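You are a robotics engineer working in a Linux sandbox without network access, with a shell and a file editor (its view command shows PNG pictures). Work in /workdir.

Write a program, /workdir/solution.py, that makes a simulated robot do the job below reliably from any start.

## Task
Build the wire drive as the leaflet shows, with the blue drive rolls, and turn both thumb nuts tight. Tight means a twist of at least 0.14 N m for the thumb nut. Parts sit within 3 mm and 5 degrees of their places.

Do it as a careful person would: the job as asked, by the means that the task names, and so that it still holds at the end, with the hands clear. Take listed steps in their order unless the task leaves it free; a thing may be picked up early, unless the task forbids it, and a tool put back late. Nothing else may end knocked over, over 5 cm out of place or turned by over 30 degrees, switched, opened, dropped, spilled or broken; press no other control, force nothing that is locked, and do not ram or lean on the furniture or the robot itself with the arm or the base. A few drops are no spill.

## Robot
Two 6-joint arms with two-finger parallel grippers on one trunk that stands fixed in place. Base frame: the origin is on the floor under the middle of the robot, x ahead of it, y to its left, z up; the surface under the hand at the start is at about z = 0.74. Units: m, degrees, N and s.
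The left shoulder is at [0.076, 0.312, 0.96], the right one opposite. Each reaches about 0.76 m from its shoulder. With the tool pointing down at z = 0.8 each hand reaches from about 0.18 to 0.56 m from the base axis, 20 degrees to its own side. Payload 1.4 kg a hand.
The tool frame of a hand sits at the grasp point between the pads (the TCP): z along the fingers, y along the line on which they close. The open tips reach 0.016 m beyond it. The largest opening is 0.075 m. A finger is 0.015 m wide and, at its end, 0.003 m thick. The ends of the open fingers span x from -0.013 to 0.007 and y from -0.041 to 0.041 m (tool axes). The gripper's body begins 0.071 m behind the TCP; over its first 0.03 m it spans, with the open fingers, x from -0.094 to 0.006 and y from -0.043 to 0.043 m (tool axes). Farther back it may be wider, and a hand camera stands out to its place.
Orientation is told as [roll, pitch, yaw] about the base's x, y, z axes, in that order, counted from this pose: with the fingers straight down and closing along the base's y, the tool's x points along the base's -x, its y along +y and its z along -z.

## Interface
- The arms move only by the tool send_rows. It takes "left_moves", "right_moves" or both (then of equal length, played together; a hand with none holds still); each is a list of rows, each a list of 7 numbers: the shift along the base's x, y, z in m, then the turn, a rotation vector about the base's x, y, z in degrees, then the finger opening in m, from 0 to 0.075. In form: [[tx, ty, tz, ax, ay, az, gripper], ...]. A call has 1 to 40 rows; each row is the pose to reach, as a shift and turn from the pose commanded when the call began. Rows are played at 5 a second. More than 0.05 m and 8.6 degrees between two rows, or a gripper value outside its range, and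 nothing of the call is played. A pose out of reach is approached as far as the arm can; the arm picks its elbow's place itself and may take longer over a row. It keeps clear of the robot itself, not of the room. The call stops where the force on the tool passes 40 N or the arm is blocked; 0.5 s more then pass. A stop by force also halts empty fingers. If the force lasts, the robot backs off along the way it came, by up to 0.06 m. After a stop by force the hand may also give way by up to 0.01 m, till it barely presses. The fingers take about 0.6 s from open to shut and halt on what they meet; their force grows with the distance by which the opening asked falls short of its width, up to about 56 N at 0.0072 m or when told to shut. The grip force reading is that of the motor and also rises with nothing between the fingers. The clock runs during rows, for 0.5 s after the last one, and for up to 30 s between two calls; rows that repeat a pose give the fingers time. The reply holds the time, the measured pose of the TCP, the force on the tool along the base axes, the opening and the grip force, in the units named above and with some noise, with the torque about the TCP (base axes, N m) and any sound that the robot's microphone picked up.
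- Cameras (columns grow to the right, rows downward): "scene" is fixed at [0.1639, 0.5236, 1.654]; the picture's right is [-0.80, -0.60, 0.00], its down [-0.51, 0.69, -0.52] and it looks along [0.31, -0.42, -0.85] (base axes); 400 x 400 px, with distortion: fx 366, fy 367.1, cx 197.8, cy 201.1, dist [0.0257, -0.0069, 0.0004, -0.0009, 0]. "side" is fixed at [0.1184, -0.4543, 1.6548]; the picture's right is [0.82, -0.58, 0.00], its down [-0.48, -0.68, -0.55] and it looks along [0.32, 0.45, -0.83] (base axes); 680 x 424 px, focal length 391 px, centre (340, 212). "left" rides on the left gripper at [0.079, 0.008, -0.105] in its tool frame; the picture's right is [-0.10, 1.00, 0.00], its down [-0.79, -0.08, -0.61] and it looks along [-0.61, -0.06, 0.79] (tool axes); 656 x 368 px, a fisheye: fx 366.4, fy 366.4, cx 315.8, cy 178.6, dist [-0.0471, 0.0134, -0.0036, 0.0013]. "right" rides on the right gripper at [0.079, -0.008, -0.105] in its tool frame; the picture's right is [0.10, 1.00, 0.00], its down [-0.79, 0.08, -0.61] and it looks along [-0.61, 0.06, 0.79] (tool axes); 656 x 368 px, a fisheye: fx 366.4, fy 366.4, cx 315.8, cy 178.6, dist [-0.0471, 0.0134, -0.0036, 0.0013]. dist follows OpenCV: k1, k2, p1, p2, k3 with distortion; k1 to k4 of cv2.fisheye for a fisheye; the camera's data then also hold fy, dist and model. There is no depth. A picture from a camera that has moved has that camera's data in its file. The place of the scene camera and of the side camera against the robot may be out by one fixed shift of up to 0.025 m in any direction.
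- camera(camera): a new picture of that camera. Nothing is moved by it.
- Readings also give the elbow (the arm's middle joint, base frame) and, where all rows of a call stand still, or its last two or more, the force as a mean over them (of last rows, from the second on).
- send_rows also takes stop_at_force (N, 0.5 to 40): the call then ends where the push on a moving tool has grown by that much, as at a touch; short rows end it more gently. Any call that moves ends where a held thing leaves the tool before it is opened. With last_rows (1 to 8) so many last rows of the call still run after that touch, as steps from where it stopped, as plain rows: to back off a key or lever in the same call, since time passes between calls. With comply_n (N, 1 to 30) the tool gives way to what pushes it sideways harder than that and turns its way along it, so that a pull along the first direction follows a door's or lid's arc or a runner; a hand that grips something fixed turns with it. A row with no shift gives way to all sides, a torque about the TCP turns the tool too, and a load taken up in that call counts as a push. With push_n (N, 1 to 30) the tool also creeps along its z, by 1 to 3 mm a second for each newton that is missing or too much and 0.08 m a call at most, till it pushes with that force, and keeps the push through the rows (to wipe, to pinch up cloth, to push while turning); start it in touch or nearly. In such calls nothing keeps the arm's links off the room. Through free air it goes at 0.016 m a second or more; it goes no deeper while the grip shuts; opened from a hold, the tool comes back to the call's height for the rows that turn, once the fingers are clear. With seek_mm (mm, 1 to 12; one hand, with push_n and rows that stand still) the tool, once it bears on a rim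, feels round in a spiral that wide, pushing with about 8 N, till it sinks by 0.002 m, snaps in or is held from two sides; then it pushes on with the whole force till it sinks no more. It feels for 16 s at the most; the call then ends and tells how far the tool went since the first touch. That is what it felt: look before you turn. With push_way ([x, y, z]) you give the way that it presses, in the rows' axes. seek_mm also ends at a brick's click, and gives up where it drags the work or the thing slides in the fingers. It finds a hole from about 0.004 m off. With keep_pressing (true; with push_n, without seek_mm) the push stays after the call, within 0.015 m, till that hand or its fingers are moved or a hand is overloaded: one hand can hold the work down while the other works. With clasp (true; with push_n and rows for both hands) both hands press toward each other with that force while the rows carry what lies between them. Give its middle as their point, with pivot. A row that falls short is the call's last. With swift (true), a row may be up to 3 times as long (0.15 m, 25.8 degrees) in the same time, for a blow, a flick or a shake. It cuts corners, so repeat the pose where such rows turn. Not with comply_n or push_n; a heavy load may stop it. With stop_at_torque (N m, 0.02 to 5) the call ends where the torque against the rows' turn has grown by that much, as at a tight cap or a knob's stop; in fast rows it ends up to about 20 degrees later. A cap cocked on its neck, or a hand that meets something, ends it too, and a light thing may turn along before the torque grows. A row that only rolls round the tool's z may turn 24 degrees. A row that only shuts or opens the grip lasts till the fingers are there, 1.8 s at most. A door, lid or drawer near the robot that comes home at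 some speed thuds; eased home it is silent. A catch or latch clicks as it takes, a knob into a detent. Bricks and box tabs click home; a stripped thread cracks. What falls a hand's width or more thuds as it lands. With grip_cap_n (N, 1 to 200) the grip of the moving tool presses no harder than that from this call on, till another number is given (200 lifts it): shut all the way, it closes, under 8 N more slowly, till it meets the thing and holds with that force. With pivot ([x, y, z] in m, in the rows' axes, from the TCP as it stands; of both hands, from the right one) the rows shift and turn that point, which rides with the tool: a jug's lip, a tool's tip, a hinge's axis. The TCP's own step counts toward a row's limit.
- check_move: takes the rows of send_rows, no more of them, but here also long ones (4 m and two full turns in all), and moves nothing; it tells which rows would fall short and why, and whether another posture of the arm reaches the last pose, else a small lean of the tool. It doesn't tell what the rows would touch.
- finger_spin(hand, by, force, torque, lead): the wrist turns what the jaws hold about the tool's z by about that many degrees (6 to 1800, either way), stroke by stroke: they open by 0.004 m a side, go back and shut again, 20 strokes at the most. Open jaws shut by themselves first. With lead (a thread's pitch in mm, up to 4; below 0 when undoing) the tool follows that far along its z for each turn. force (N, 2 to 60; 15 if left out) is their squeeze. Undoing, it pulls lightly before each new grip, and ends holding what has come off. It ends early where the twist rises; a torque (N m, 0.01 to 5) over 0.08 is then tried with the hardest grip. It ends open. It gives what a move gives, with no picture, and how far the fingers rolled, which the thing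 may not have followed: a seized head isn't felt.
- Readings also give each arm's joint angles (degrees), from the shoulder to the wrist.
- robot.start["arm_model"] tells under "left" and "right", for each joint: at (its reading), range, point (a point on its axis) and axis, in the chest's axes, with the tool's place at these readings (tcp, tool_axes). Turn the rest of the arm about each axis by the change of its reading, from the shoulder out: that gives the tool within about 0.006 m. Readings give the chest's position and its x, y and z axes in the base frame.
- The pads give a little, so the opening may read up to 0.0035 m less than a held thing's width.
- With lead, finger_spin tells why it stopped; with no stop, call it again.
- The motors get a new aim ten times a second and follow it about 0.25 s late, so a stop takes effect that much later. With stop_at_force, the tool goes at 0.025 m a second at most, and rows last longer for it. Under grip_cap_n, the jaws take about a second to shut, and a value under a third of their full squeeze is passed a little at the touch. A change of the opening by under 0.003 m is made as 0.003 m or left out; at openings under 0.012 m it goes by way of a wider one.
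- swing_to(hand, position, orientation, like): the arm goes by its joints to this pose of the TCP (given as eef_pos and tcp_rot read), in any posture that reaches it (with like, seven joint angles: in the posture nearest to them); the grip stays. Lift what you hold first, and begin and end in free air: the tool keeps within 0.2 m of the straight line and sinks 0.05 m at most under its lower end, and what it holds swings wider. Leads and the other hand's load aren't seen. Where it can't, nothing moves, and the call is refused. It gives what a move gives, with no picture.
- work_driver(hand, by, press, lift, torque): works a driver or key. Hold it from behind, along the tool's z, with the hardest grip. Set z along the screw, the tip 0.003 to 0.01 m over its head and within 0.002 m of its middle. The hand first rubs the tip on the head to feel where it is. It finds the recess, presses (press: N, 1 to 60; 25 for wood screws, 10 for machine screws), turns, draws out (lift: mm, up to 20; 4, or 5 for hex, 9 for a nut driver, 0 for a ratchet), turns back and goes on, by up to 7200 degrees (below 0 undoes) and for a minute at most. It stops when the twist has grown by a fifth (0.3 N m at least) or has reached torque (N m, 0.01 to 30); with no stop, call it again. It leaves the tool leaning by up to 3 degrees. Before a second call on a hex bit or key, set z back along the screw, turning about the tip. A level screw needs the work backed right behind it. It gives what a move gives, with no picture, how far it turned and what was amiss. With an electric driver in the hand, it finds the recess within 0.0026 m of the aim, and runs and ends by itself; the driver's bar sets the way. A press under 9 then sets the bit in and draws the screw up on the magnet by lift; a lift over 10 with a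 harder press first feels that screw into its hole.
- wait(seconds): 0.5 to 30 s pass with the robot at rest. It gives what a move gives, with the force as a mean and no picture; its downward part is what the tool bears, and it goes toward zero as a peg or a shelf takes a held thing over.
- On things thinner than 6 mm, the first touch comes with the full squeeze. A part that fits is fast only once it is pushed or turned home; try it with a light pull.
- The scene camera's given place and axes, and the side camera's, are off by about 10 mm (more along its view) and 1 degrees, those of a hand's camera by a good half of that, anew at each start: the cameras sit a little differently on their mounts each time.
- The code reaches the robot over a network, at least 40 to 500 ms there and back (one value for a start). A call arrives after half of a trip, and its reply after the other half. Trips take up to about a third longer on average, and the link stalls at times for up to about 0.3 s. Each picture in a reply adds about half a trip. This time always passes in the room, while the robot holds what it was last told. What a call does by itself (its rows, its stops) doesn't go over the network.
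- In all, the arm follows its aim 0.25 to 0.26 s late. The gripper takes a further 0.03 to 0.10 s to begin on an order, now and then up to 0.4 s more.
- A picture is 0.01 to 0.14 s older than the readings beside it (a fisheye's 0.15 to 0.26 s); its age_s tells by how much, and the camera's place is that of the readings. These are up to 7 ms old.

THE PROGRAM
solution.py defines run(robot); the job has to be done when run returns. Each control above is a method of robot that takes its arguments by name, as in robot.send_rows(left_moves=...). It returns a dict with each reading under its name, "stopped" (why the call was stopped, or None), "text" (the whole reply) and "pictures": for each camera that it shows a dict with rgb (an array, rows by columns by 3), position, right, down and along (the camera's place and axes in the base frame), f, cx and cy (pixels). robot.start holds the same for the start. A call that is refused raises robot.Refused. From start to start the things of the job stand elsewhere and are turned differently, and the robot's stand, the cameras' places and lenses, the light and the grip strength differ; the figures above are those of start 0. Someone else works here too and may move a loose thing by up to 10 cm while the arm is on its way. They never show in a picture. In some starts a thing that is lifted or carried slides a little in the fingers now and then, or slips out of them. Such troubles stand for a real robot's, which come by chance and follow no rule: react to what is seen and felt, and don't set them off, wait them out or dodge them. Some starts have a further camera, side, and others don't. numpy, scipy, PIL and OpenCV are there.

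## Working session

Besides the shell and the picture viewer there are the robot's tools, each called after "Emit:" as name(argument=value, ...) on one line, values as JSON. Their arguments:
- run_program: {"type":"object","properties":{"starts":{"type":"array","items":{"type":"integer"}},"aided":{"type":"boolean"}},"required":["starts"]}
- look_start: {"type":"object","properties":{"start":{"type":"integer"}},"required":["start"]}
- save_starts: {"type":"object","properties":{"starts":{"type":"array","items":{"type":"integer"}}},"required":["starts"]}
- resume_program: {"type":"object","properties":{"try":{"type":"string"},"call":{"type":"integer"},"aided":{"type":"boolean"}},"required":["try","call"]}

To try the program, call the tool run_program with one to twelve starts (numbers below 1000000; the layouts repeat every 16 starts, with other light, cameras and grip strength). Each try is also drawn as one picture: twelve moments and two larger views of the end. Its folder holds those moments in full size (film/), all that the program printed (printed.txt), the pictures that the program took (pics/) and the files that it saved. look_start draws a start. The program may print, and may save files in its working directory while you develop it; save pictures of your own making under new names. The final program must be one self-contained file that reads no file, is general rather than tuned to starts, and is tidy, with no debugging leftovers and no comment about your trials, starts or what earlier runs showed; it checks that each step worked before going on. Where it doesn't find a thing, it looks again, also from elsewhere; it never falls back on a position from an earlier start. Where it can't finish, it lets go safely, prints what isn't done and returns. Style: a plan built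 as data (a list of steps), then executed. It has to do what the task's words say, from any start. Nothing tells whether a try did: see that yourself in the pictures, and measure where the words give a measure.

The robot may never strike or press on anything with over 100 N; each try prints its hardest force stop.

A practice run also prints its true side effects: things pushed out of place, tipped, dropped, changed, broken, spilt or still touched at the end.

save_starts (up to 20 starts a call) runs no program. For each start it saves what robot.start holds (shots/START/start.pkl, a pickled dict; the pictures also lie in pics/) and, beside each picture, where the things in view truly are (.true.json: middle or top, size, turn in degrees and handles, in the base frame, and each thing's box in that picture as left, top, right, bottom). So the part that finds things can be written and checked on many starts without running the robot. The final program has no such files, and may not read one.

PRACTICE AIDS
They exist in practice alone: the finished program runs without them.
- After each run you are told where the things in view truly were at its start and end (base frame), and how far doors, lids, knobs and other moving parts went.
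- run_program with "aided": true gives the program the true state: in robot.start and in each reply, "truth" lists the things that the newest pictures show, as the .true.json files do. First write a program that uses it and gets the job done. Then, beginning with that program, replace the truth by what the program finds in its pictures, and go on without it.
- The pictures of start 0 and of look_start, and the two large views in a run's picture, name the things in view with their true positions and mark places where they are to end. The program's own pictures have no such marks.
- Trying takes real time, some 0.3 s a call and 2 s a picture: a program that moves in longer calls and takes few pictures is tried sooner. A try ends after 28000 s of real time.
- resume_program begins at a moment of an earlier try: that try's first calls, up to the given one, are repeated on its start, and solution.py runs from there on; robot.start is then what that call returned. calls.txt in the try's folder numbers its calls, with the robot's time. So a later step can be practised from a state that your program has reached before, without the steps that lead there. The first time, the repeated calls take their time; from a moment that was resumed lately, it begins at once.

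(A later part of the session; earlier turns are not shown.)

Emit:
run_program(starts=[200,201,202,203,204,205,206,207,211,213,214,215])

```text
start 200: the program ran to its end; ended at 1908 s after 936 calls; force stops 0; side effects: none; picture: runs/052_start200/film.png
truly, at the start (base frame, m): small gear middle [0.449, -0.149, 0.749], turned -158.0 degrees; large gear middle [0.396, -0.111, 0.75], turned -114.0 degrees; drive roll middle [0.24, -0.327, 0.746], turned -121.0 degrees; left-hand pressure arm middle [0.659, -0.134, 0.761], turned -134.0 degrees; tensioner middle [0.348, -0.458, 0.752], turned -153.0 degrees; large gear middle [0.579, -0.104, 0.75], turned -118.0 degrees; drive roll middle [0.218, -0.618, 0.746], turned -137.0 degrees; right-hand pressure arm middle [0.605, -0.246, 0.761], turned -137.0 degrees; tensioner middle [0.35, -0.579, 0.752], turned -160.0 degrees; middle wire guide middle [0.51, -0.264, 0.757], turned -131.0 degrees; inlet guide middle [0.499, -0.183, 0.757], turned -115.0 degrees; thumb nut middle [0.258, -0.41, 0.747], turned -165.0 degrees; thumb nut middle [0.099, -0.488, 0.747], turned -139.0 degrees; drive roll middle [0.281, -0.479, 0.746], turned -135.0 degrees; drive roll middle [0.175, -0.479, 0.746], turned -135.0 degrees; leaflet middle [0.63, -0.452, 0.873], turned -137.0 degrees
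truly, at the end (base frame, m): small gear middle [0.367, -0.297, 0.799], turned -176.0 degrees; large gear middle [0.399, -0.284, 0.8], turned -161.0 degrees; drive roll middle [0.355, -0.328, 0.804], turned -151.0 degrees; left-hand pressure arm middle [0.659, -0.134, 0.761], turned -134.0 degrees; tensioner middle [0.348, -0.458, 0.752], turned -153.0 degrees; large gear middle [0.355, -0.328, 0.8], turned -132.0 degrees; drive roll middle [0.399, -0.285, 0.804], turned -50.0 degrees; right-hand pressure arm middle [0.605, -0.246, 0.761], turned -137.0 degrees; tensioner middle [0.35, -0.579, 0.752], turned -160.0 degrees; middle wire guide middle [0.51, -0.264, 0.757], turned -131.0 degrees; inlet guide middle [0.499, -0.183, 0.757], turned -115.0 degrees; thumb nut middle [0.399, -0.284, 0.818], turned -67.0 degrees; thumb nut middle [0.084, -0.426, 0.747], turned -150.0 degrees; drive roll middle [0.281, -0.479, 0.746], turned -135.0 degrees; drive roll middle [0.175, -0.479, 0.746], turned -135.0 degrees; leaflet middle [0.63, -0.452, 0.873], turned -137.0 degrees
start right thumb nut: something has been moved
start right thumb nut: no thumb nut was found
start right thumb nut: no thumb nut was found
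start right thumb nut: no thumb nut was found
start right thumb nut: no thumb nut was found
start right thumb nut: no thumb nut was found
start right thumb nut: no thumb nut was found
start right thumb nut: no thumb nut was found
start right thumb nut: no thumb nut was found
start right thumb nut: no thumb nut was found
Stopped: gave up after 10 tries
Not done: start right thumb nut, tighten right thumb nut, fit middle guide, fit inlet guide, fit left pressure arm, fit right pressure arm, fit left tensioner, fit right tensioner, review left pressure arm, review left tensioner, review right pressure arm, review right tensioner

start 201: the program ran to its end; ended at 1681 s after 605 calls; force stops 0; side effects: none; picture: runs/052_start201/film.png
truly, at the start (base frame, m): small gear middle [0.357, 0.128, 0.749], turned -100.0 degrees; large gear middle [0.408, 0.274, 0.75], turned -83.0 degrees; drive roll middle [0.467, -0.141, 0.746], turned -114.0 degrees; left-hand pressure arm middle [0.579, 0.417, 0.761], turned -83.0 degrees; tensioner middle [0.567, -0.063, 0.752], turned -68.0 degrees; large gear middle [0.437, 0.41, 0.75], turned -82.0 degrees; drive roll middle [0.405, -0.213, 0.746], turned -97.0 degrees; right-hand pressure arm middle [0.639, 0.296, 0.761], turned -124.0 degrees; tensioner middle [0.549, -0.288, 0.752], turned -71.0 degrees; middle wire guide middle [0.572, 0.207, 0.757], turned -118.0 degrees; inlet guide middle [0.418, 0.194, 0.757], turned -127.0 degrees; thumb nut middle [0.674, -0.126, 0.747], turned -72.0 degrees; thumb nut middle [0.371, -0.283, 0.747], turned -110.0 degrees; drive roll middle [0.463, -0.215, 0.746], turned -90.0 degrees
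truly, at the end (base frame, m): small gear middle [0.469, 0.05, 0.799], turned -119.0 degrees; large gear middle [0.483, 0.019, 0.8], turned -109.0 degrees; drive roll middle [0.483, 0.02, 0.804], turned 103.0 degrees; left-hand pressure arm middle [0.531, 0.092, 0.811], turned -89.0 degrees; tensioner middle [0.551, -0.02, 0.802], turned -90.0 degrees; large gear middle [0.483, 0.081, 0.8], turned -149.0 degrees; drive roll middle [0.483, 0.082, 0.804], turned 49.0 degrees; right-hand pressure arm middle [0.531, 0.008, 0.811], turned -91.0 degrees; tensioner middle [0.551, 0.12, 0.802], turned -90.0 degrees; middle wire guide middle [0.503, 0.05, 0.801], turned -90.0 degrees; inlet guide middle [0.503, 0.119, 0.801], turned -90.0 degrees; thumb nut middle [0.483, 0.019, 0.818], turned -32.0 degrees; thumb nut middle [0.483, 0.081, 0.818], turned -40.0 degrees; drive roll middle [0.463, -0.215, 0.746], turned -90.0 degrees
The wire drive is built.

start 202: the program ran to its end; ended at 1596 s after 584 calls; force stops 0; side effects: none; picture: runs/052_start202/film.png
truly, at the start (base frame, m): small gear middle [0.484, 0.229, 0.749], turned -109.0 degrees; large gear middle [0.37, 0.191, 0.75], turned -92.0 degrees; drive roll middle [0.465, -0.148, 0.746], turned -80.0 degrees; left-hand pressure arm middle [0.659, 0.372, 0.761], turned -103.0 degrees; tensioner middle [0.59, -0.04, 0.752], turned -82.0 degrees; large gear middle [0.494, 0.39, 0.75], turned -54.0 degrees; drive roll middle [0.519, -0.316, 0.746], turned -111.0 degrees; right-hand pressure arm middle [0.663, 0.201, 0.761], turned -79.0 degrees; tensioner middle [0.635, -0.166, 0.752], turned -79.0 degrees; middle wire guide middle [0.506, 0.184, 0.757], turned -124.0 degrees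; inlet guide middle [0.42, 0.295, 0.757], turned -60.0 degrees; thumb nut middle [0.482, -0.091, 0.747], turned -73.0 degrees; thumb nut middle [0.362, -0.162, 0.747], turned -129.0 degrees; drive roll middle [0.463, -0.215, 0.746], turned -90.0 degrees
truly, at the end (base frame, m): small gear middle [0.469, 0.05, 0.799], turned -136.0 degrees; large gear middle [0.483, 0.081, 0.8], turned -125.0 degrees; drive roll middle [0.483, 0.02, 0.804], turned 156.0 degrees; left-hand pressure arm middle [0.531, 0.091, 0.811], turned -89.0 degrees; tensioner middle [0.59, -0.04, 0.752], turned -82.0 degrees; large gear middle [0.483, 0.019, 0.8], turned -83.0 degrees; drive roll middle [0.483, 0.082, 0.804], turned 33.0 degrees; right-hand pressure arm middle [0.624, 0.252, 0.76], turned 136.0 degrees; tensioner middle [0.635, -0.166, 0.752], turned -79.0 degrees; middle wire guide middle [0.503, 0.05, 0.801], turned -90.0 degrees; inlet guide middle [0.503, 0.12, 0.801], turned -90.0 degrees; thumb nut middle [0.483, 0.019, 0.818], turned -63.0 degrees; thumb nut middle [0.483, 0.081, 0.818], turned -75.0 degrees; drive roll middle [0.463, -0.215, 0.746], turned -90.0 degrees
fit right pressure arm: the left arm stopped short: stopped in row 13 (left hand): the held thing left the tool; the commanded pose is now the measured one
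fit right pressure arm: no arm can bring the right pressure arm
fit right pressure arm: no arm can bring the right pressure arm
fit right pressure arm: no arm can bring the right pressure arm
fit right pressure arm: no arm can bring the right pressure arm
fit right pressure arm: no arm can bring the right pressure arm
fit right pressure arm: no arm can bring the right pressure arm
fit right pressure arm: no arm can bring the right pressure arm
fit right pressure arm: no arm can bring the right pressure arm
fit right pressure arm: no arm can bring the right pressure arm
Stopped: gave up after 10 tries
Not done: fit right pressure arm, fit left tensioner, fit right tensioner, review left pressure arm, review left tensioner, review right pressure arm, review right tensioner

start 203: the program ran to its end; ended at 1487 s after 598 calls; force stops 0; side effects: none; picture: runs/052_start203/film.png
truly, at the start (base frame, m): small gear middle [0.541, 0.178, 0.749], turned -126.0 degrees; large gear middle [0.387, 0.162, 0.75], turned -92.0 degrees; drive roll middle [0.4, -0.017, 0.746], turned -118.0 degrees; left-hand pressure arm middle [0.543, 0.421, 0.761], turned -116.0 degrees; tensioner middle [0.597, -0.043, 0.752], turned -56.0 degrees; large gear middle [0.435, 0.382, 0.75], turned -72.0 degrees; drive roll middle [0.554, -0.285, 0.746], turned -95.0 degrees; right-hand pressure arm middle [0.616, 0.254, 0.761], turned -92.0 degrees; tensioner middle [0.638, -0.263, 0.752], turned -90.0 degrees; middle wire guide middle [0.596, 0.173, 0.757], turned -112.0 degrees; inlet guide middle [0.402, 0.233, 0.757], turned -64.0 degrees; thumb nut middle [0.522, -0.228, 0.747], turned -115.0 degrees; thumb nut middle [0.414, -0.203, 0.747], turned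 -92.0 degrees; drive roll middle [0.463, -0.215, 0.746], turned -90.0 degrees
truly, at the end (base frame, m): small gear middle [0.469, 0.05, 0.799], turned -162.0 degrees; large gear middle [0.482, 0.081, 0.8], turned -124.0 degrees; drive roll middle [0.483, 0.081, 0.804], turned -64.0 degrees; left-hand pressure arm middle [0.531, 0.092, 0.811], turned -89.0 degrees; tensioner middle [0.551, -0.02, 0.802], turned -90.0 degrees; large gear middle [0.483, 0.019, 0.8], turned -102.0 degrees; drive roll middle [0.483, 0.019, 0.804], turned 138.0 degrees; right-hand pressure arm middle [0.531, 0.008, 0.811], turned -91.0 degrees; tensioner middle [0.551, 0.12, 0.802], turned -90.0 degrees; middle wire guide middle [0.503, 0.05, 0.801], turned -90.0 degrees; inlet guide middle [0.503, 0.119, 0.801], turned -89.0 degrees; thumb nut middle [0.483, 0.019, 0.818], turned -75.0 degrees; thumb nut middle [0.483, 0.081, 0.818], turned -51.0 degrees; drive roll middle [0.463, -0.215, 0.746], turned -90.0 degrees
The wire drive is built.

start 204: the program ran to its end; ended at 1589 s after 551 calls; force stops 0; side effects: none; picture: runs/052_start204/film.png
truly, at the start (base frame, m): small gear middle [0.579, 0.155, 0.749], turned -74.0 degrees; large gear middle [0.403, 0.287, 0.75], turned -81.0 degrees; drive roll middle [0.41, -0.045, 0.746], turned -58.0 degrees; left-hand pressure arm middle [0.691, 0.259, 0.761], turned -84.0 degrees; tensioner middle [0.502, -0.091, 0.752], turned -93.0 degrees; large gear middle [0.45, 0.368, 0.75], turned -69.0 degrees; drive roll middle [0.54, -0.303, 0.746], turned -57.0 degrees; right-hand pressure arm middle [0.599, 0.256, 0.761], turned -69.0 degrees; tensioner middle [0.614, -0.121, 0.752], turned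 -83.0 degrees; middle wire guide middle [0.484, 0.174, 0.757], turned -119.0 degrees; inlet guide middle [0.489, 0.296, 0.757], turned -119.0 degrees; thumb nut middle [0.603, -0.255, 0.747], turned -55.0 degrees; thumb nut middle [0.516, -0.219, 0.747], turned -106.0 degrees; drive roll middle [0.463, -0.215, 0.746], turned -90.0 degrees; drive roll middle [0.538, -0.14, 0.746], turned -90.0 degrees
truly, at the end (base frame, m): small gear middle [0.47, 0.05, 0.799], turned -105.0 degrees; large gear middle [0.483, 0.081, 0.8], turned -130.0 degrees; drive roll middle [0.482, 0.081, 0.804], turned 29.0 degrees; left-hand pressure arm middle [0.531, 0.091, 0.811], turned -89.0 degrees; tensioner middle [0.551, 0.12, 0.802], turned -90.0 degrees; large gear middle [0.483, 0.019, 0.8], turned -88.0 degrees; drive roll middle [0.483, 0.019, 0.804], turned 176.0 degrees; right-hand pressure arm middle [0.531, 0.008, 0.811], turned -91.0 degrees; tensioner middle [0.551, -0.02, 0.802], turned -90.0 degrees; middle wire guide middle [0.503, 0.05, 0.801], turned -90.0 degrees; inlet guide middle [0.503, 0.119, 0.801], turned -89.0 degrees; thumb nut middle [0.483, 0.019, 0.818], turned 6.0 degrees; thumb nut middle [0.483, 0.081, 0.818], turned -53.0 degrees; drive roll middle [0.463, -0.215, 0.746], turned -90.0 degrees
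fit right tensioner: the right arm stopped short: stopped in row 6 (right hand): the held thing left the tool; the commanded pose is now the measured one
The wire drive is built.

start 205: the program ran to its end; ended at 1480 s after 598 calls; force stops 0; side effects: none; picture: runs/052_start205/film.png
truly, at the start (base frame, m): small gear middle [0.348, 0.1, 0.749], turned -65.0 degrees; large gear middle [0.392, 0.266, 0.75], turned -116.0 degrees; drive roll middle [0.393, -0.082, 0.746], turned -59.0 degrees; left-hand pressure arm middle [0.59, 0.384, 0.761], turned -55.0 degrees; tensioner middle [0.573, -0.065, 0.752], turned -81.0 degrees; large gear middle [0.485, 0.405, 0.75], turned -87.0 degrees; drive roll middle [0.549, -0.303, 0.746], turned -101.0 degrees; right-hand pressure arm middle [0.606, 0.237, 0.761], turned -119.0 degrees; tensioner middle [0.754, -0.217, 0.752], turned -99.0 degrees; middle wire guide middle [0.416, 0.145, 0.757], turned -77.0 degrees; inlet guide middle [0.478, 0.304, 0.757], turned -83.0 degrees; thumb nut middle [0.621, -0.138, 0.747], turned -77.0 degrees; thumb nut middle [0.338, -0.249, 0.747], turned -77.0 degrees; drive roll middle [0.463, -0.215, 0.746], turned -90.0 degrees; drive roll middle [0.538, -0.14, 0.746], turned -90.0 degrees
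truly, at the end (base frame, m): small gear middle [0.47, 0.05, 0.799], turned -42.0 degrees; large gear middle [0.482, 0.019, 0.8], turned -139.0 degrees; drive roll middle [0.483, 0.082, 0.804], turned 55.0 degrees; left-hand pressure arm middle [0.531, 0.092, 0.811], turned -89.0 degrees; tensioner middle [0.551, 0.12, 0.802], turned -90.0 degrees; large gear middle [0.483, 0.081, 0.8], turned -152.0 degrees; drive roll middle [0.483, 0.018, 0.804], turned 154.0 degrees; right-hand pressure arm middle [0.531, 0.008, 0.811], turned -91.0 degrees; tensioner middle [0.551, -0.02, 0.802], turned -90.0 degrees; middle wire guide middle [0.503, 0.05, 0.801], turned -90.0 degrees; inlet guide middle [0.503, 0.119, 0.801], turned -90.0 degrees; thumb nut middle [0.483, 0.019, 0.818], turned -37.0 degrees; thumb nut middle [0.483, 0.081, 0.818], turned 24.0 degrees; drive roll middle [0.463, -0.215, 0.746], turned -90.0 degrees
The wire drive is built.

start 206: the program ran to its end; ended at 1554 s after 605 calls; force stops 0; side effects: none; picture: runs/052_start206/film.png
truly, at the start (base frame, m): small gear middle [0.366, 0.114, 0.749], turned -85.0 degrees; large gear middle [0.467, 0.164, 0.75], turned -63.0 degrees; drive roll middle [0.42, -0.147, 0.746], turned -89.0 degrees; left-hand pressure arm middle [0.551, 0.397, 0.761], turned -89.0 degrees; tensioner middle [0.619, -0.068, 0.752], turned -78.0 degrees; large gear middle [0.365, 0.317, 0.75], turned -94.0 degrees; drive roll middle [0.542, -0.285, 0.746], turned -75.0 degrees; right-hand pressure arm middle [0.655, 0.222, 0.761], turned -83.0 degrees; tensioner middle [0.625, -0.255, 0.752], turned -113.0 degrees; middle wire guide middle [0.571, 0.215, 0.757], turned -97.0 degrees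; inlet guide middle [0.483, 0.319, 0.757], turned -116.0 degrees; thumb nut middle [0.522, -0.211, 0.747], turned -123.0 degrees; thumb nut middle [0.46, -0.268, 0.747], turned -114.0 degrees; drive roll middle [0.463, -0.215, 0.746], turned -90.0 degrees
truly, at the end (base frame, m): small gear middle [0.47, 0.05, 0.799], turned -93.0 degrees; large gear middle [0.482, 0.019, 0.8], turned 5.0 degrees; drive roll middle [0.482, 0.082, 0.804], turned 21.0 degrees; left-hand pressure arm middle [0.531, 0.092, 0.811], turned -89.0 degrees; tensioner middle [0.551, -0.02, 0.802], turned -90.0 degrees; large gear middle [0.483, 0.081, 0.8], turned -155.0 degrees; drive roll middle [0.482, 0.019, 0.804], turned 167.0 degrees; right-hand pressure arm middle [0.531, 0.008, 0.811], turned -91.0 degrees; tensioner middle [0.551, 0.12, 0.802], turned -89.0 degrees; middle wire guide middle [0.503, 0.05, 0.801], turned -90.0 degrees; inlet guide middle [0.503, 0.119, 0.801], turned -91.0 degrees; thumb nut middle [0.483, 0.081, 0.818], turned -67.0 degrees; thumb nut middle [0.483, 0.019, 0.818], turned -59.0 degrees; drive roll middle [0.463, -0.215, 0.746], turned -90.0 degrees
The wire drive is built.

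start 207: the program ran to its end; ended at 1434 s after 590 calls; force stops 0; side effects: none; picture: runs/052_start207/film.png
truly, at the start (base frame, m): small gear middle [0.507, 0.221, 0.749], turned -120.0 degrees; large gear middle [0.411, 0.287, 0.75], turned -68.0 degrees; drive roll middle [0.391, -0.023, 0.746], turned -110.0 degrees; left-hand pressure arm middle [0.586, 0.408, 0.761], turned -82.0 degrees; tensioner middle [0.666, -0.14, 0.752], turned -96.0 degrees; large gear middle [0.481, 0.376, 0.75], turned -107.0 degrees; drive roll middle [0.558, -0.33, 0.746], turned -117.0 degrees; right-hand pressure arm middle [0.588, 0.193, 0.761], turned -82.0 degrees; tensioner middle [0.664, -0.273, 0.752], turned -110.0 degrees; middle wire guide middle [0.419, 0.151, 0.757], turned -111.0 degrees; inlet guide middle [0.496, 0.159, 0.757], turned -88.0 degrees; thumb nut middle [0.64, -0.093, 0.747], turned -73.0 degrees; thumb nut middle [0.451, -0.303, 0.747], turned -111.0 degrees; drive roll middle [0.463, -0.215, 0.746], turned -90.0 degrees; drive roll middle [0.538, -0.14, 0.746], turned -90.0 degrees
truly, at the end (base frame, m): small gear middle [0.469, 0.05, 0.799], turned -119.0 degrees; large gear middle [0.483, 0.081, 0.8], turned -118.0 degrees; drive roll middle [0.483, 0.082, 0.804], turned 17.0 degrees; left-hand pressure arm middle [0.531, 0.092, 0.811], turned -89.0 degrees; tensioner middle [0.551, -0.02, 0.802], turned -89.0 degrees; large gear middle [0.483, 0.019, 0.8], turned -137.0 degrees; drive roll middle [0.483, 0.02, 0.804], turned 114.0 degrees; right-hand pressure arm middle [0.531, 0.008, 0.811], turned -90.0 degrees; tensioner middle [0.551, 0.12, 0.802], turned -90.0 degrees; middle wire guide middle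 [0.503, 0.05, 0.801], turned -90.0 degrees; inlet guide middle [0.503, 0.119, 0.801], turned -90.0 degrees; thumb nut middle [0.483, 0.019, 0.818], turned -35.0 degrees; thumb nut middle [0.483, 0.081, 0.818], turned -53.0 degrees; drive roll middle [0.463, -0.215, 0.746], turned -90.0 degrees
The wire drive is built.

start 211: the program ran to its end; ended at 1504 s after 611 calls; force stops 0; side effects: none; picture: runs/052_start211/film.png
truly, at the start (base frame, m): small gear middle [0.518, 0.21, 0.749], turned -113.0 degrees; large gear middle [0.362, 0.165, 0.75], turned -78.0 degrees; drive roll middle [0.401, -0.157, 0.746], turned -84.0 degrees; left-hand pressure arm middle [0.652, 0.414, 0.761], turned -92.0 degrees; tensioner middle [0.635, -0.025, 0.752], turned -106.0 degrees; large gear middle [0.438, 0.281, 0.75], turned -78.0 degrees; drive roll middle [0.542, -0.295, 0.746], turned -71.0 degrees; right-hand pressure arm middle [0.67, 0.272, 0.761], turned -56.0 degrees; tensioner middle [0.636, -0.231, 0.752], turned -117.0 degrees; middle wire guide middle [0.451, 0.172, 0.757], turned -56.0 degrees; inlet guide middle [0.514, 0.34, 0.757], turned -99.0 degrees; thumb nut middle [0.54, -0.189, 0.747], turned -84.0 degrees; thumb nut middle [0.389, -0.221, 0.747], turned -112.0 degrees; drive roll middle [0.463, -0.215, 0.746], turned -90.0 degrees
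truly, at the end (base frame, m): small gear middle [0.47, 0.05, 0.799], turned -142.0 degrees; large gear middle [0.482, 0.081, 0.8], turned -101.0 degrees; drive roll middle [0.482, 0.082, 0.804], turned 80.0 degrees; left-hand pressure arm middle [0.53, 0.091, 0.811], turned -89.0 degrees; tensioner middle [0.551, -0.02, 0.802], turned -90.0 degrees; large gear middle [0.483, 0.019, 0.8], turned -109.0 degrees; drive roll middle [0.482, 0.019, 0.804], turned 51.0 degrees; right-hand pressure arm middle [0.531, 0.008, 0.811], turned -90.0 degrees; tensioner middle [0.551, 0.12, 0.802], turned -90.0 degrees; middle wire guide middle [0.503, 0.05, 0.801], turned -90.0 degrees; inlet guide middle [0.503, 0.119, 0.801], turned -90.0 degrees; thumb nut middle [0.483, 0.019, 0.818], turned -78.0 degrees; thumb nut middle [0.483, 0.081, 0.818], turned -74.0 degrees; drive roll middle [0.463, -0.215, 0.746], turned -90.0 degrees
The wire drive is built.

start 213: the program ran to its end; ended at 1476 s after 611 calls; force stops 0; side effects: none; picture: runs/052_start213/film.png
truly, at the start (base frame, m): small gear middle [0.341, 0.16, 0.749], turned -58.0 degrees; large gear middle [0.487, 0.282, 0.75], turned -93.0 degrees; drive roll middle [0.464, -0.134, 0.746], turned -95.0 degrees; left-hand pressure arm middle [0.59, 0.419, 0.761], turned -86.0 degrees; tensioner middle [0.573, -0.065, 0.752], turned -105.0 degrees; large gear middle [0.494, 0.42, 0.75], turned -119.0 degrees; drive roll middle [0.552, -0.336, 0.746], turned -88.0 degrees; right-hand pressure arm middle [0.605, 0.285, 0.761], turned -89.0 degrees; tensioner middle [0.68, -0.215, 0.752], turned -86.0 degrees; middle wire guide middle [0.511, 0.197, 0.757], turned -103.0 degrees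; inlet guide middle [0.568, 0.166, 0.757], turned -52.0 degrees; thumb nut middle [0.642, -0.139, 0.747], turned -72.0 degrees; thumb nut middle [0.393, -0.263, 0.747], turned -70.0 degrees; drive roll middle [0.463, -0.215, 0.746], turned -90.0 degrees
truly, at the end (base frame, m): small gear middle [0.469, 0.05, 0.799], turned -80.0 degrees; large gear middle [0.483, 0.019, 0.8], turned -105.0 degrees; drive roll middle [0.483, 0.02, 0.804], turned 121.0 degrees; left-hand pressure arm middle [0.531, 0.092, 0.811], turned -89.0 degrees; tensioner middle [0.551, -0.02, 0.802], turned -90.0 degrees; large gear middle [0.483, 0.081, 0.8], turned 175.0 degrees; drive roll middle [0.482, 0.081, 0.804], turned 99.0 degrees; right-hand pressure arm middle [0.531, 0.008, 0.811], turned -91.0 degrees; tensioner middle [0.551, 0.12, 0.802], turned -90.0 degrees; middle wire guide middle [0.503, 0.05, 0.801], turned -90.0 degrees; inlet guide middle [0.503, 0.119, 0.801], turned -91.0 degrees; thumb nut middle [0.483, 0.019, 0.818], turned -31.0 degrees; thumb nut middle [0.483, 0.081, 0.818], turned -4.0 degrees; drive roll middle [0.463, -0.215, 0.746], turned -90.0 degrees
fit left blue roll: the right arm stopped short: stopped in row 7 (right hand): the held thing left the tool; the commanded pose is now the measured one
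fit left tensioner: something has been moved
The wire drive is built.

start 214: the program ran to its end; ended at 1549 s after 628 calls; force stops 0; side effects: none; picture: runs/052_start214/film.png
truly, at the start (base frame, m): small gear middle [0.56, 0.218, 0.749], turned -121.0 degrees; large gear middle [0.413, 0.184, 0.75], turned -90.0 degrees; drive roll middle [0.387, -0.036, 0.746], turned -83.0 degrees; left-hand pressure arm middle [0.641, 0.409, 0.761], turned -95.0 degrees; tensioner middle [0.549, -0.066, 0.752], turned -59.0 degrees; large gear middle [0.366, 0.33, 0.75], turned -99.0 degrees; drive roll middle [0.563, -0.305, 0.746], turned -102.0 degrees; right-hand pressure arm middle [0.637, 0.155, 0.761], turned -64.0 degrees; tensioner middle [0.629, -0.21, 0.752], turned -69.0 degrees; middle wire guide middle [0.506, 0.238, 0.757], turned -92.0 degrees; inlet guide middle [0.506, 0.181, 0.757], turned -68.0 degrees; thumb nut middle [0.524, -0.242, 0.747], turned -69.0 degrees; thumb nut middle [0.401, -0.165, 0.747], turned -111.0 degrees; drive roll middle [0.463, -0.215, 0.746], turned -90.0 degrees
truly, at the end (base frame, m): small gear middle [0.469, 0.05, 0.799], turned -153.0 degrees; large gear middle [0.483, 0.081, 0.8], turned -118.0 degrees; drive roll middle [0.483, 0.082, 0.804], turned 80.0 degrees; left-hand pressure arm middle [0.531, 0.091, 0.811], turned -89.0 degrees; tensioner middle [0.551, -0.02, 0.802], turned -90.0 degrees; large gear middle [0.483, 0.019, 0.8], turned -92.0 degrees; drive roll middle [0.483, 0.019, 0.804], turned 119.0 degrees; right-hand pressure arm middle [0.531, 0.009, 0.811], turned -91.0 degrees; tensioner middle [0.551, 0.12, 0.802], turned -90.0 degrees; middle wire guide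 middle [0.503, 0.05, 0.801], turned -90.0 degrees; inlet guide middle [0.503, 0.12, 0.801], turned -90.0 degrees; thumb nut middle [0.483, 0.019, 0.818], turned -14.0 degrees; thumb nut middle [0.483, 0.081, 0.818], turned -55.0 degrees; drive roll middle [0.463, -0.215, 0.746], turned -90.0 degrees
fit right large gear: something has been moved
The wire drive is built.

start 215: the program ran to its end; ended at 1566 s after 602 calls; force stops 0; side effects: none; picture: runs/052_start215/film.png
truly, at the start (base frame, m): small gear middle [0.339, 0.107, 0.749], turned -107.0 degrees; large gear middle [0.373, 0.215, 0.75], turned -77.0 degrees; drive roll middle [0.376, -0.128, 0.746], turned -123.0 degrees; left-hand pressure arm middle [0.63, 0.424, 0.761], turned -86.0 degrees; tensioner middle [0.645, -0.131, 0.752], turned -91.0 degrees; large gear middle [0.462, 0.374, 0.75], turned -87.0 degrees; drive roll middle [0.533, -0.338, 0.746], turned -84.0 degrees; right-hand pressure arm middle [0.661, 0.169, 0.761], turned -79.0 degrees; tensioner middle [0.694, -0.255, 0.752], turned -115.0 degrees; middle wire guide middle [0.525, 0.2, 0.757], turned -106.0 degrees; inlet guide middle [0.42, 0.277, 0.757], turned -90.0 degrees; thumb nut middle [0.517, -0.194, 0.747], turned -116.0 degrees; thumb nut middle [0.337, -0.28, 0.747], turned -121.0 degrees; drive roll middle [0.463, -0.215, 0.746], turned -90.0 degrees
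truly, at the end (base frame, m): small gear middle [0.469, 0.05, 0.799], turned -89.0 degrees; large gear middle [0.483, 0.019, 0.8], turned -90.0 degrees; drive roll middle [0.483, 0.082, 0.804], turned -48.0 degrees; left-hand pressure arm middle [0.531, 0.092, 0.811], turned -89.0 degrees; tensioner middle [0.551, 0.12, 0.802], turned -90.0 degrees; large gear middle [0.483, 0.081, 0.8], turned -153.0 degrees; drive roll middle [0.483, 0.02, 0.804], turned 171.0 degrees; right-hand pressure arm middle [0.531, 0.008, 0.811], turned -90.0 degrees; tensioner middle [0.551, -0.02, 0.802], turned -90.0 degrees; middle wire guide middle [0.503, 0.05, 0.801], turned -90.0 degrees; inlet guide middle [0.503, 0.12, 0.801], turned -90.0 degrees; thumb nut middle [0.483, 0.081, 0.818], turned -65.0 degrees; thumb nut middle [0.483, 0.019, 0.818], turned -81.0 degrees; drive roll middle [0.463, -0.215, 0.746], turned -90.0 degrees
The wire drive is built.
```

View /workdir/runs/052_start200/film.png

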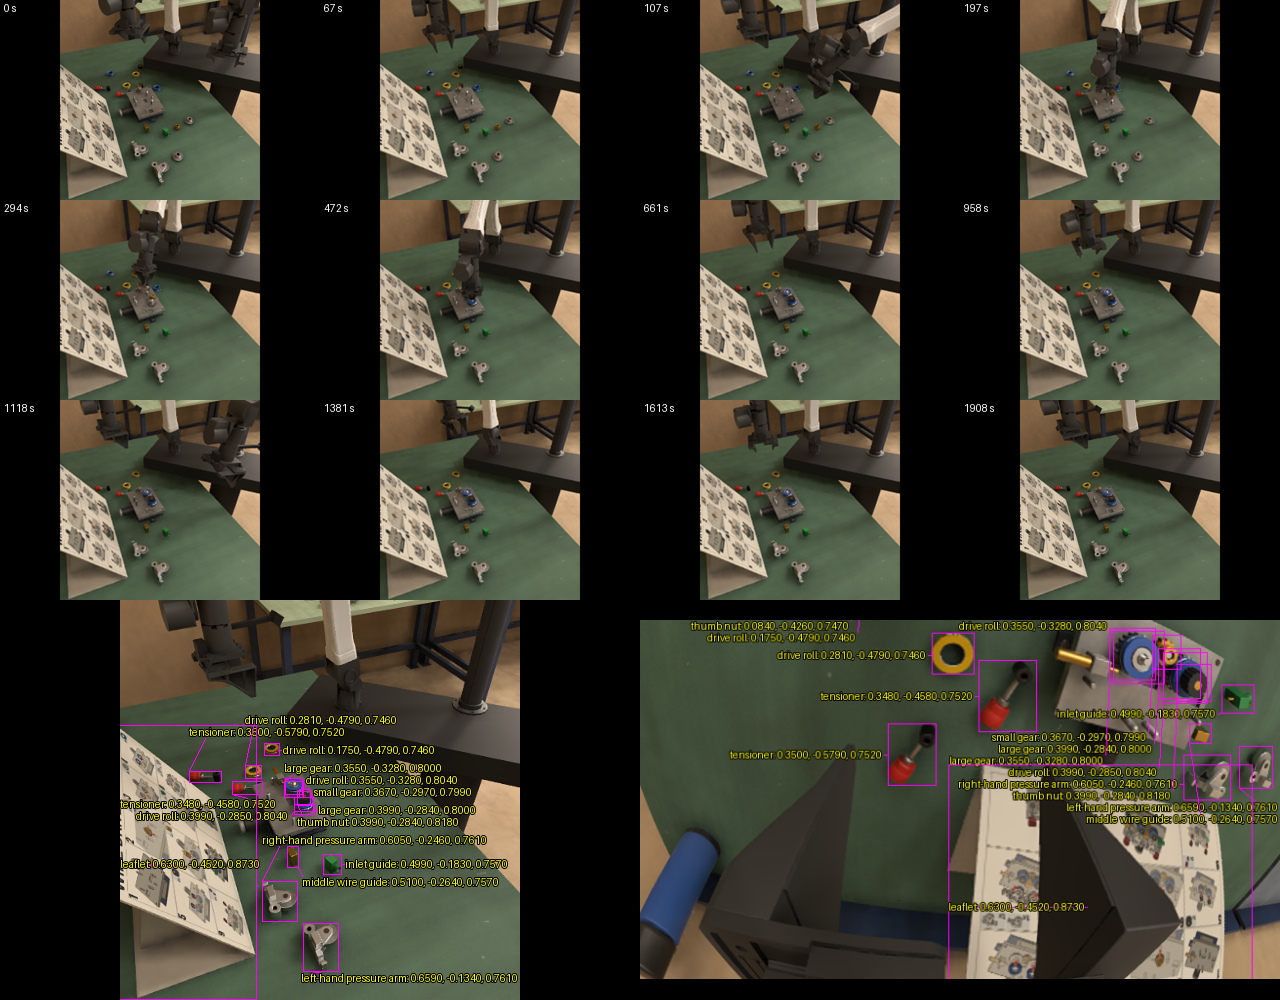

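View /workdir/runs/052_start202/film.png

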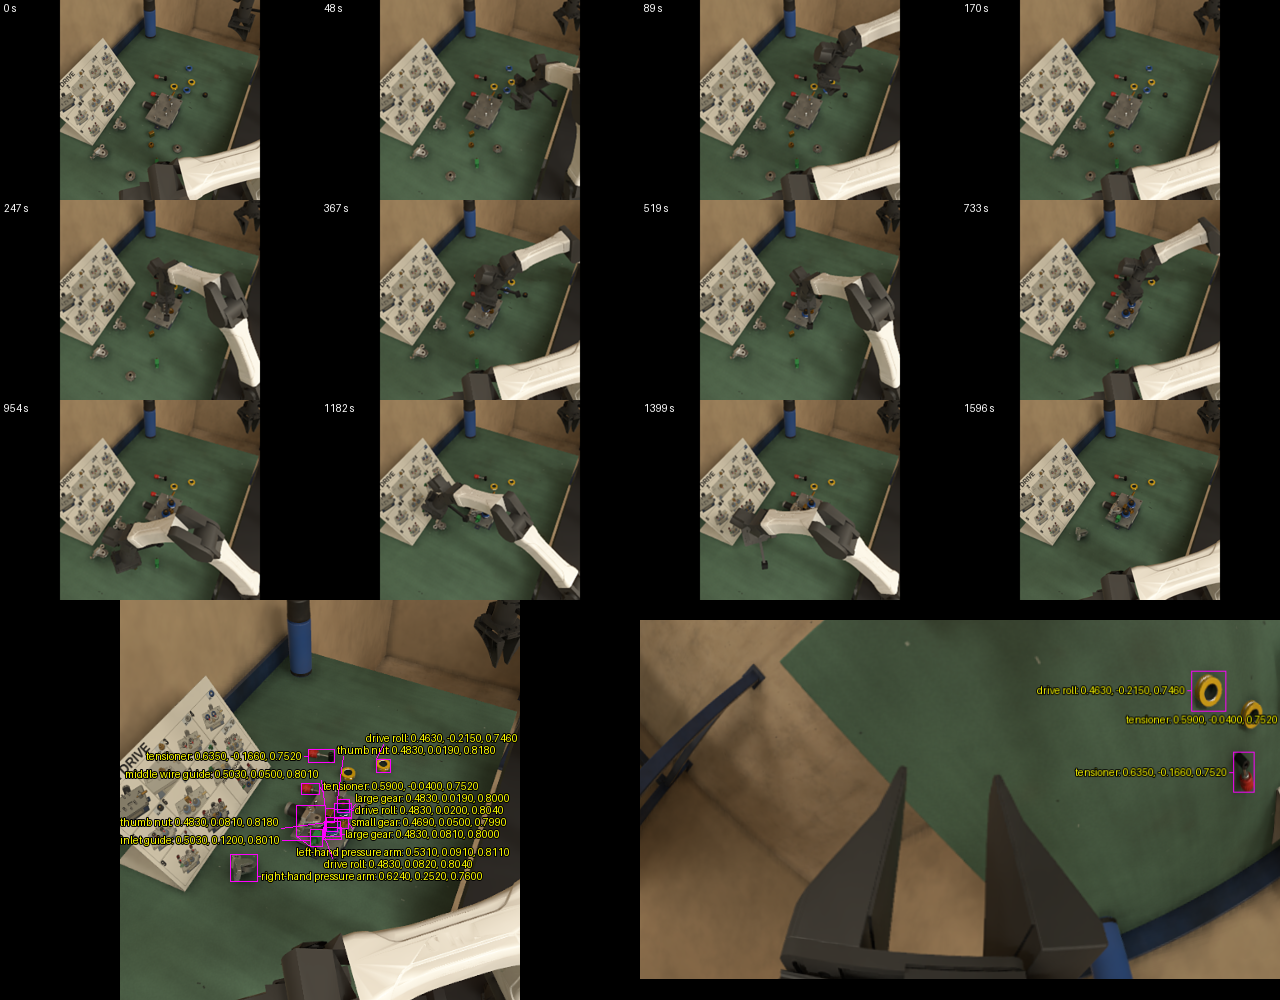

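```bash
cd /workdir && ls runs/052_start200 runs/052_start200/pics | head -30; ls runs/052_start200/pics | wc -l; sed -n 1,5p runs/052_start200/calls.txt; cat dev/dbg.py dev/lib.py; sed -n 58,78p src/h_bench.py
```

```text
runs/052_start200:
calls.txt
film
film.png
pics
printed.txt
solution.py

runs/052_start200/pics:
000_left.json
000_left.png
000_right.json
000_right.png
000_scene.json
000_scene.png
000_side.json
000_side.png
006_right.json
006_right.png
011_right.json
011_right.png
016_right.json
016_right.png
021_right.json
021_right.png
026_right.json
026_right.png
031_right.json
031_right.png
036_right.json
440
1 6.1 s send_rows
2 8.3 s send_rows
3 9.4 s wait
4 10.8 s wait
5 11.0 s camera
from t_way import *
import lib as L, contextlib, traceback
N=[0];CALLS=[0];NOW=[0];T0=time.time();JOB=[None]
def fmt(x): return ('%.2f'%x) if isinstance(x,(float,np.floating)) else str(x)
def d6(a,b): return untwist(inv(a)@b)/DEGREES
def snap(view,items,tag):
    N[0]+=1;cv2.imwrite('s%03d_%s.jpg'%(CALLS[0],tag),draw(view,items,2))
TRUTH=[None];START=[int(os.getcwd().split('start')[-1]) if 'start' in os.getcwd() else 0];PT=[]
def against_truth(J,v):
    if not TRUTH[0]: return ''
    if not PT: PT.append(plate_of(START[0]))
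    k=J.load.kind;s=k.shape.skin;c=(s.min(0)+s.max(0))/2
    if k is TENSIONER: c=np.array([0,29.2,12])
    M=PT[0]@inv(J.plate);e=apply(M@v.tool@J.load.held,c)
    ts=[t for t in TRUTH[0] if NAMES.get(t['name']) is k and 'centre' in t]
    if not ts: return 'no truth'
    t=min(ts,key=lambda t:norm(np.array(t['centre'])*1000-e));d=e-np.array(t['centre'])*1000
    w=unit(e-apply(M,v.frame[:3,3]));side=unit(cross(np.array([0,0,1.]),w))
    return 'ERR los,side,up %s tilt %s'%(np.array([d@w,d@side,d@cross(w,side)]).round(1),t.get('tilt'))
def LOG(tag,*a):
    T='[%d %.0fs]'%(CALLS[0],NOW[0])
    if tag=='spot':
        v,f,th,reach=a;print(T,'spot',th.kind.name,reach,fmt(f.score),d6(th.place,f.place));snap(v,[(th.kind.shape,f.place)],'spot')
    elif tag=='sight':
        v,h,s,J=a;print(T,'sight',fmt(h.score),d6(v.tool@J.load.held,h.place),'slid',fmt(s.score),*(['SLID',d6(v.tool@J.load.held,s.place)] if s.score>max(1.3*h.score,0.3) else []),end=' ')
    elif tag=='plate':
        v,J=a;print('plate',d6(J.bench.plate,J.plate)[:3],against_truth(J,v));snap(v,[(J.load.kind.shape,v.tool@J.load.held)]+J.bench.assembly(J.plate),'sight')
    elif tag=='inspect':
        v,f,st,J=a;print(T,'INSPECT',st.label,fmt(f.score),d6(J.plate@st.seat,f.place));snap(v,[(st.kind.shape,f.place)]+J.bench.assembly(J.plate,J.bench.fitted[st.label]),'check')
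    elif tag=='rest':
        if len(a)>2: print(T,'rest',*a)
    elif tag=='examine':
        v,f=a
        if f: print(T,'examine',f.kind.name,fmt(f.score),f.place[:3,3],fmt(lean(f.place)));snap(v,[(f.kind.shape,f.place)],'examine')
    elif tag=='way':
        l,w=a;print(T,'WAY',l,w.thing.place[:2,3].round(),w.arm.side,fmt(w.cost),'tilt',w.grip.tilt,'closing',w.grip.closing,w.grip.floor,'' if w.final else 'RELAY %s lean %.0f>%.0f'%(w.end[:2,3].round(),lean(w.thing.place),lean(w.end)))
    elif tag=='stock':
        B=a[0].bench;print(T,'STOCK',len(a[0].views),'views; plate',B.plate[:3,3],fmt(heading(B.plate)),'leaflet',B.leaflet[:3,3],fmt(heading(B.leaflet)),'bare',len(B.bare),'lost',[t.kind.name for t in B.loose if t.lost],'res',np.array([untwist(s@inv(m.true(ang,m.errors))@B.plate)/DEGREES for m,ang,s,w in B.sights]).std(0))
    elif tag=='done':
        st,J=a;i=PLAN.index(st);print(T,'DONE',i,st.action,st.label,'real %.0f cpu %.0f'%(time.time()-T0,time.process_time()));save(J,i)
    else: print(T,tag,*map(fmt,a))
L.LOG=LOG
class Counting:
    def __init__(s,r): s._r=r
    def __getattr__(s,n):
        x=getattr(s._r,n)
        if n in('start','Refused'): return x
        def f(**k):
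            CALLS[0]+=1;o=x(**k);NOW[0]=o.get('time_s',NOW[0]);TRUTH[0]=o.get('truth')
            if o.get('stopped') or any(w in o['text'] for w in ('out of reach','ound','click','thud','crack')): print('   !!',CALLS[0],n,o.get('stopped'),[l for l in o['text'].split('\n') if not l.startswith(('left','right','chest','time','stopped'))])
            return o
        return f
def _named():
    d={n:o for n,o in vars(L).items() if isinstance(o,(Kind,Shape))}
    return d
def save(job,tag):
    ids={id(o):n for n,o in _named().items()}
    class P(pickle.Pickler):
        def persistent_id(s,o): return 'robot' if isinstance(o,Counting) else ids.get(id(o))
    for a in job.bench.arms: a.reply={k:v for k,v in a.reply.items() if k!='pictures'}
    with open('ck_%s.pkl'%tag,'wb') as f: P(f).dump((job,CALLS[0]))
def load(path,robot):
    nm=_named()
    class U(pickle.Unpickler):
        def persistent_load(s,n): return robot if n=='robot' else nm[n]
    job,CALLS[0]=U(open(path,'rb')).load();return job
def logged(f):
    def run(robot):
        with open('out.txt','w',buffering=1) as o, contextlib.redirect_stdout(o):
            try: f(Counting(robot))
            except Exception: traceback.print_exc(file=o)
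    return run
def resume(path,robot,upto=99):
    job=load(path,robot);k=int(path.split('ck_')[-1][:-4])
    try:
        for st in PLAN[k+1:upto]: job.carry_out(st);LOG('done',st,job)
    except Trouble as t: print('Stopped',t)
    job.withdraw()
def pics_of(run):
    """call number -> picture path without ending"""
    calls=[int(l.split()[0]) for l in open(f'/workdir/runs/{run}/calls.txt') if 'camera' in l]
    ps=sorted((p[:-4] for p in glob.glob(f'/workdir/runs/{run}/pics/*.png') if '/000_' not in p),key=lambda p:int(p.split('/')[-1].split('_')[0]))
    return dict(zip(calls[len(calls)-len(ps):],ps))
import glob,os,json,sys,pickle,time
_src=sorted(glob.glob('/workdir/src/*.py'))
for _f in _src: exec(compile(open(_f).read(),_f,'exec'))
np.set_printoptions(precision=2,suppress=True,linewidth=170)
def loadpic(path):
    p=json.load(open(path+'.json'));p['rgb']=cv2.imread(path+'.png')[:,:,::-1].copy();return p
def loadview(path): return View(loadpic(path))
def draw(view,items,scale=2,crop=None,flip=True,gain=1.0):
    im=cv2.resize(np.clip(view.rgb[:,:,::-1]*float(gain),0,255).astype('uint8'),None,fx=scale,fy=scale,interpolation=cv2.INTER_CUBIC)
    cols=[(0,255,255),(255,0,255),(255,255,0),(0,0,255),(0,255,0)];allp=[]
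    for i,(s,T) in enumerate(items):
        _,px,_,_=outline(view,s,T,[x for j,x in enumerate(items) if j!=i]);allp.append(px)
        for u,v in (px+0.5)*scale-0.5: 
            im[int(round(v)),int(round(u))]=cols[i%5]
            if scale>2: im[int(round(v)):int(round(v))+2,int(round(u)):int(round(u))+2]=cols[i%5]
    if crop:
        c=view.project(apply(items[0][1],items[0][0].centre))*scale;w,h=crop[0]*scale,crop[1]*scale
        im=cv2.getRectSubPix(im,(int(w),int(h)),(float(round(c[0]))+0.5,float(round(c[1]))+0.5))
    return im[::-1,::-1].copy() if flip and view.fisheye else im
def mont(path,ims,cols,labels=None):
    ims=[i.copy() for i in ims]
    if labels:
        for i,l in zip(ims,labels): cv2.putText(i,str(l),(3,13),0,0.45,(255,255,255),1)
    h=max(i.shape[0] for i in ims);w=max(i.shape[1] for i in ims)
    ims=[np.pad(i,((0,h-i.shape[0]),(0,w-i.shape[1]),(0,0))) for i in ims]
    while len(ims)%cols: ims.append(np.zeros_like(ims[0]))
    cv2.imwrite(path,np.vstack([np.hstack(ims[i:i+cols]) for i in range(0,len(ims),cols)]))
def calibrate(make,P,free,obs,sigmas=(1.5,1,1,0.8,0.8),prior=None,poseprior=None):
    """obs: list of [view,place,others]; each has its own 6-dof pose. Fits the free dimension parameters."""
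    P=dict(P);P0=dict(P)
    for sigma in sigmas:
        cache={};n=len(free)
        def shapes(v):
            a=getattr(v,'arg',())
            if a not in cache: cache[a]=make(P,*a),[make({**P,k:P[k]+1e-3},*a) for k in free]
            return cache[a]
        H=np.eye(n)/9.0;g=-np.array([P[k]-P0[k] for k in free])/9.0;keep=[]
        for k,w in (prior or {}).items(): i=free.index(k);H[i,i]+=w;g[i]-=w*(P[k]-P0[k])
        for o in obs:
            vs,T,others=o[:3];vs=vs if isinstance(vs,list) else [vs]
            A=np.zeros((6+n,6+n));b=np.zeros(6+n)
            for v in vs:
                S,Sd=shapes(v);pts,px,nr,sc=outline(v,S,T,others)
                if len(pts)<4: continue
                C=inv(v.frame)@T;eye=inv(C)[:3,3];allp,_=S.edges(eye)
                d={tuple(p):i for i,p in enumerate(allp)};idx=[d[tuple(p)] for p in pts]
                off,w=v.candidates(px,nr,math.ceil(2.5*sigma));w=w*np.exp(-off**2/2/sigma**2);tot=w.sum(1);miss=(w*off).sum(1)/(tot+1e-9)
                tr=tot/(tot+0.15)*np.minimum(sc*S.step,5)/(12*sigma**2);seen=apply(C,pts)
                sl=np.stack([((v.pixels(seen+0.01*C[:3,k])-px)*nr).sum(1) for k in range(3)],1)*100
                cols=[]
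                for s in Sd:
                    e=s.edges(eye)[0]
                    cols.append(((e[idx]-pts)*sl).sum(1)*1e3 if len(e)==len(allp) else np.zeros(len(pts)))
                J=np.hstack([sl,cross(pts,sl),np.array(cols).T]);A+=(J.T*tr)@J;b+=J.T@(tr*miss)
            A[:6,:6]+=belief(20,10) if poseprior is None else poseprior
            if len(o)>3: b[:6]-=poseprior@untwist(inv(o[3])@T)
            K=np.linalg.solve(A[:6,:6],np.c_[A[:6,6:],b[:6]]);H+=A[6:,6:]-A[6:,:6]@K[:,:n];g+=b[6:]-A[6:,:6]@K[:,n];keep.append(K)
        d=np.linalg.solve(H,g)
        for k,x in zip(free,d): P[k]+=x
        for o,K in zip(obs,keep): o[1]=o[1]@twist(K[:,n]-K[:,:n]@d)
    print(', '.join(f'{k}={P[k]:.2f}({s:.2f})' for k,s in zip(free,np.sqrt(np.diag(inv(H))))))
    return P
def rpy(e): return turn('z',e[2])@turn('y',e[1])@turn('x',e[0])@DOWN
def toolpose(o,n): return pose(np.array(o[n+'_eef_pos'])*1000,rpy(o[n+'_tcp_rot']))
def startpkl(s): return pickle.load(open(f'/workdir/shots/{s}/start.pkl','rb'))
def mount_old(pic,tool,opening=75.0):
    """true camera pose in the tool frame"""
    v=View(pic);v.frame=inv(tool)@v.given;S=hand_shape(opening);best=None
    for dz in (-14,-7,0,7,14):
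        T=pose(v.frame[:3,2]*dz)
        for sc,a,b in best_slides(v,S,T,(),50,2):
            f=fit([v],S,pose(T[:3,3]+(v.rays(b)-v.rays(a))*110),belief(7,0.35),expected=np.eye(4),sigmas=(4,3,2,1.4,1,0.8))
            if best is None or f.score>best.score: best=f
    return v.frame,inv(best.place)@v.frame,best.score
        least = min(enough, points[:, 2].min() - table + 6)
        low, high = points.min(0), points.max(0)
        for shape, place in self.solids(without):
            centre = apply(place, shape.centre)
            if norm(centre - np.clip(centre, low, high)) < shape.radius + enough:
                near = points[norm(points - centre, axis=1) < shape.radius + enough]
                if len(near):
                    doubt = 12 * (shape is LEAFLET) + 5 * (shape is PLATFORM)
                    distance = shape.distance(apply(inv(place), near)).min()
                    least = min(least, max(distance - doubt, distance / 3 - doubt / 9))
        return least

    def route(self, arm, goal, cloud):
        """The corners of the lowest way up, across and down on which these points of the tool keep clear."""
        routes = []
        for pull, level in itertools.product((0, 90, 180), TABLE_HEIGHT + np.array([62, 100, 116, 145, 185, 235])):
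            first, last = (arm.drawn_in(shift(z=max(0, level - apply(end, cloud)[:, 2].min())) @ end) for end in (arm.aim, goal))
            across = arm.way(last, begin=first, step=20)
            middle = across[len(across) // 2]
            corners = [first] + [pose(unit((arm.chain.base - middle[:3, 3]) * (1, 1, 0)) * pull) @ middle] * (pull > 0) + [last]
            tools = [first] + arm.way(*corners[1:], begin=first, step=20)
```

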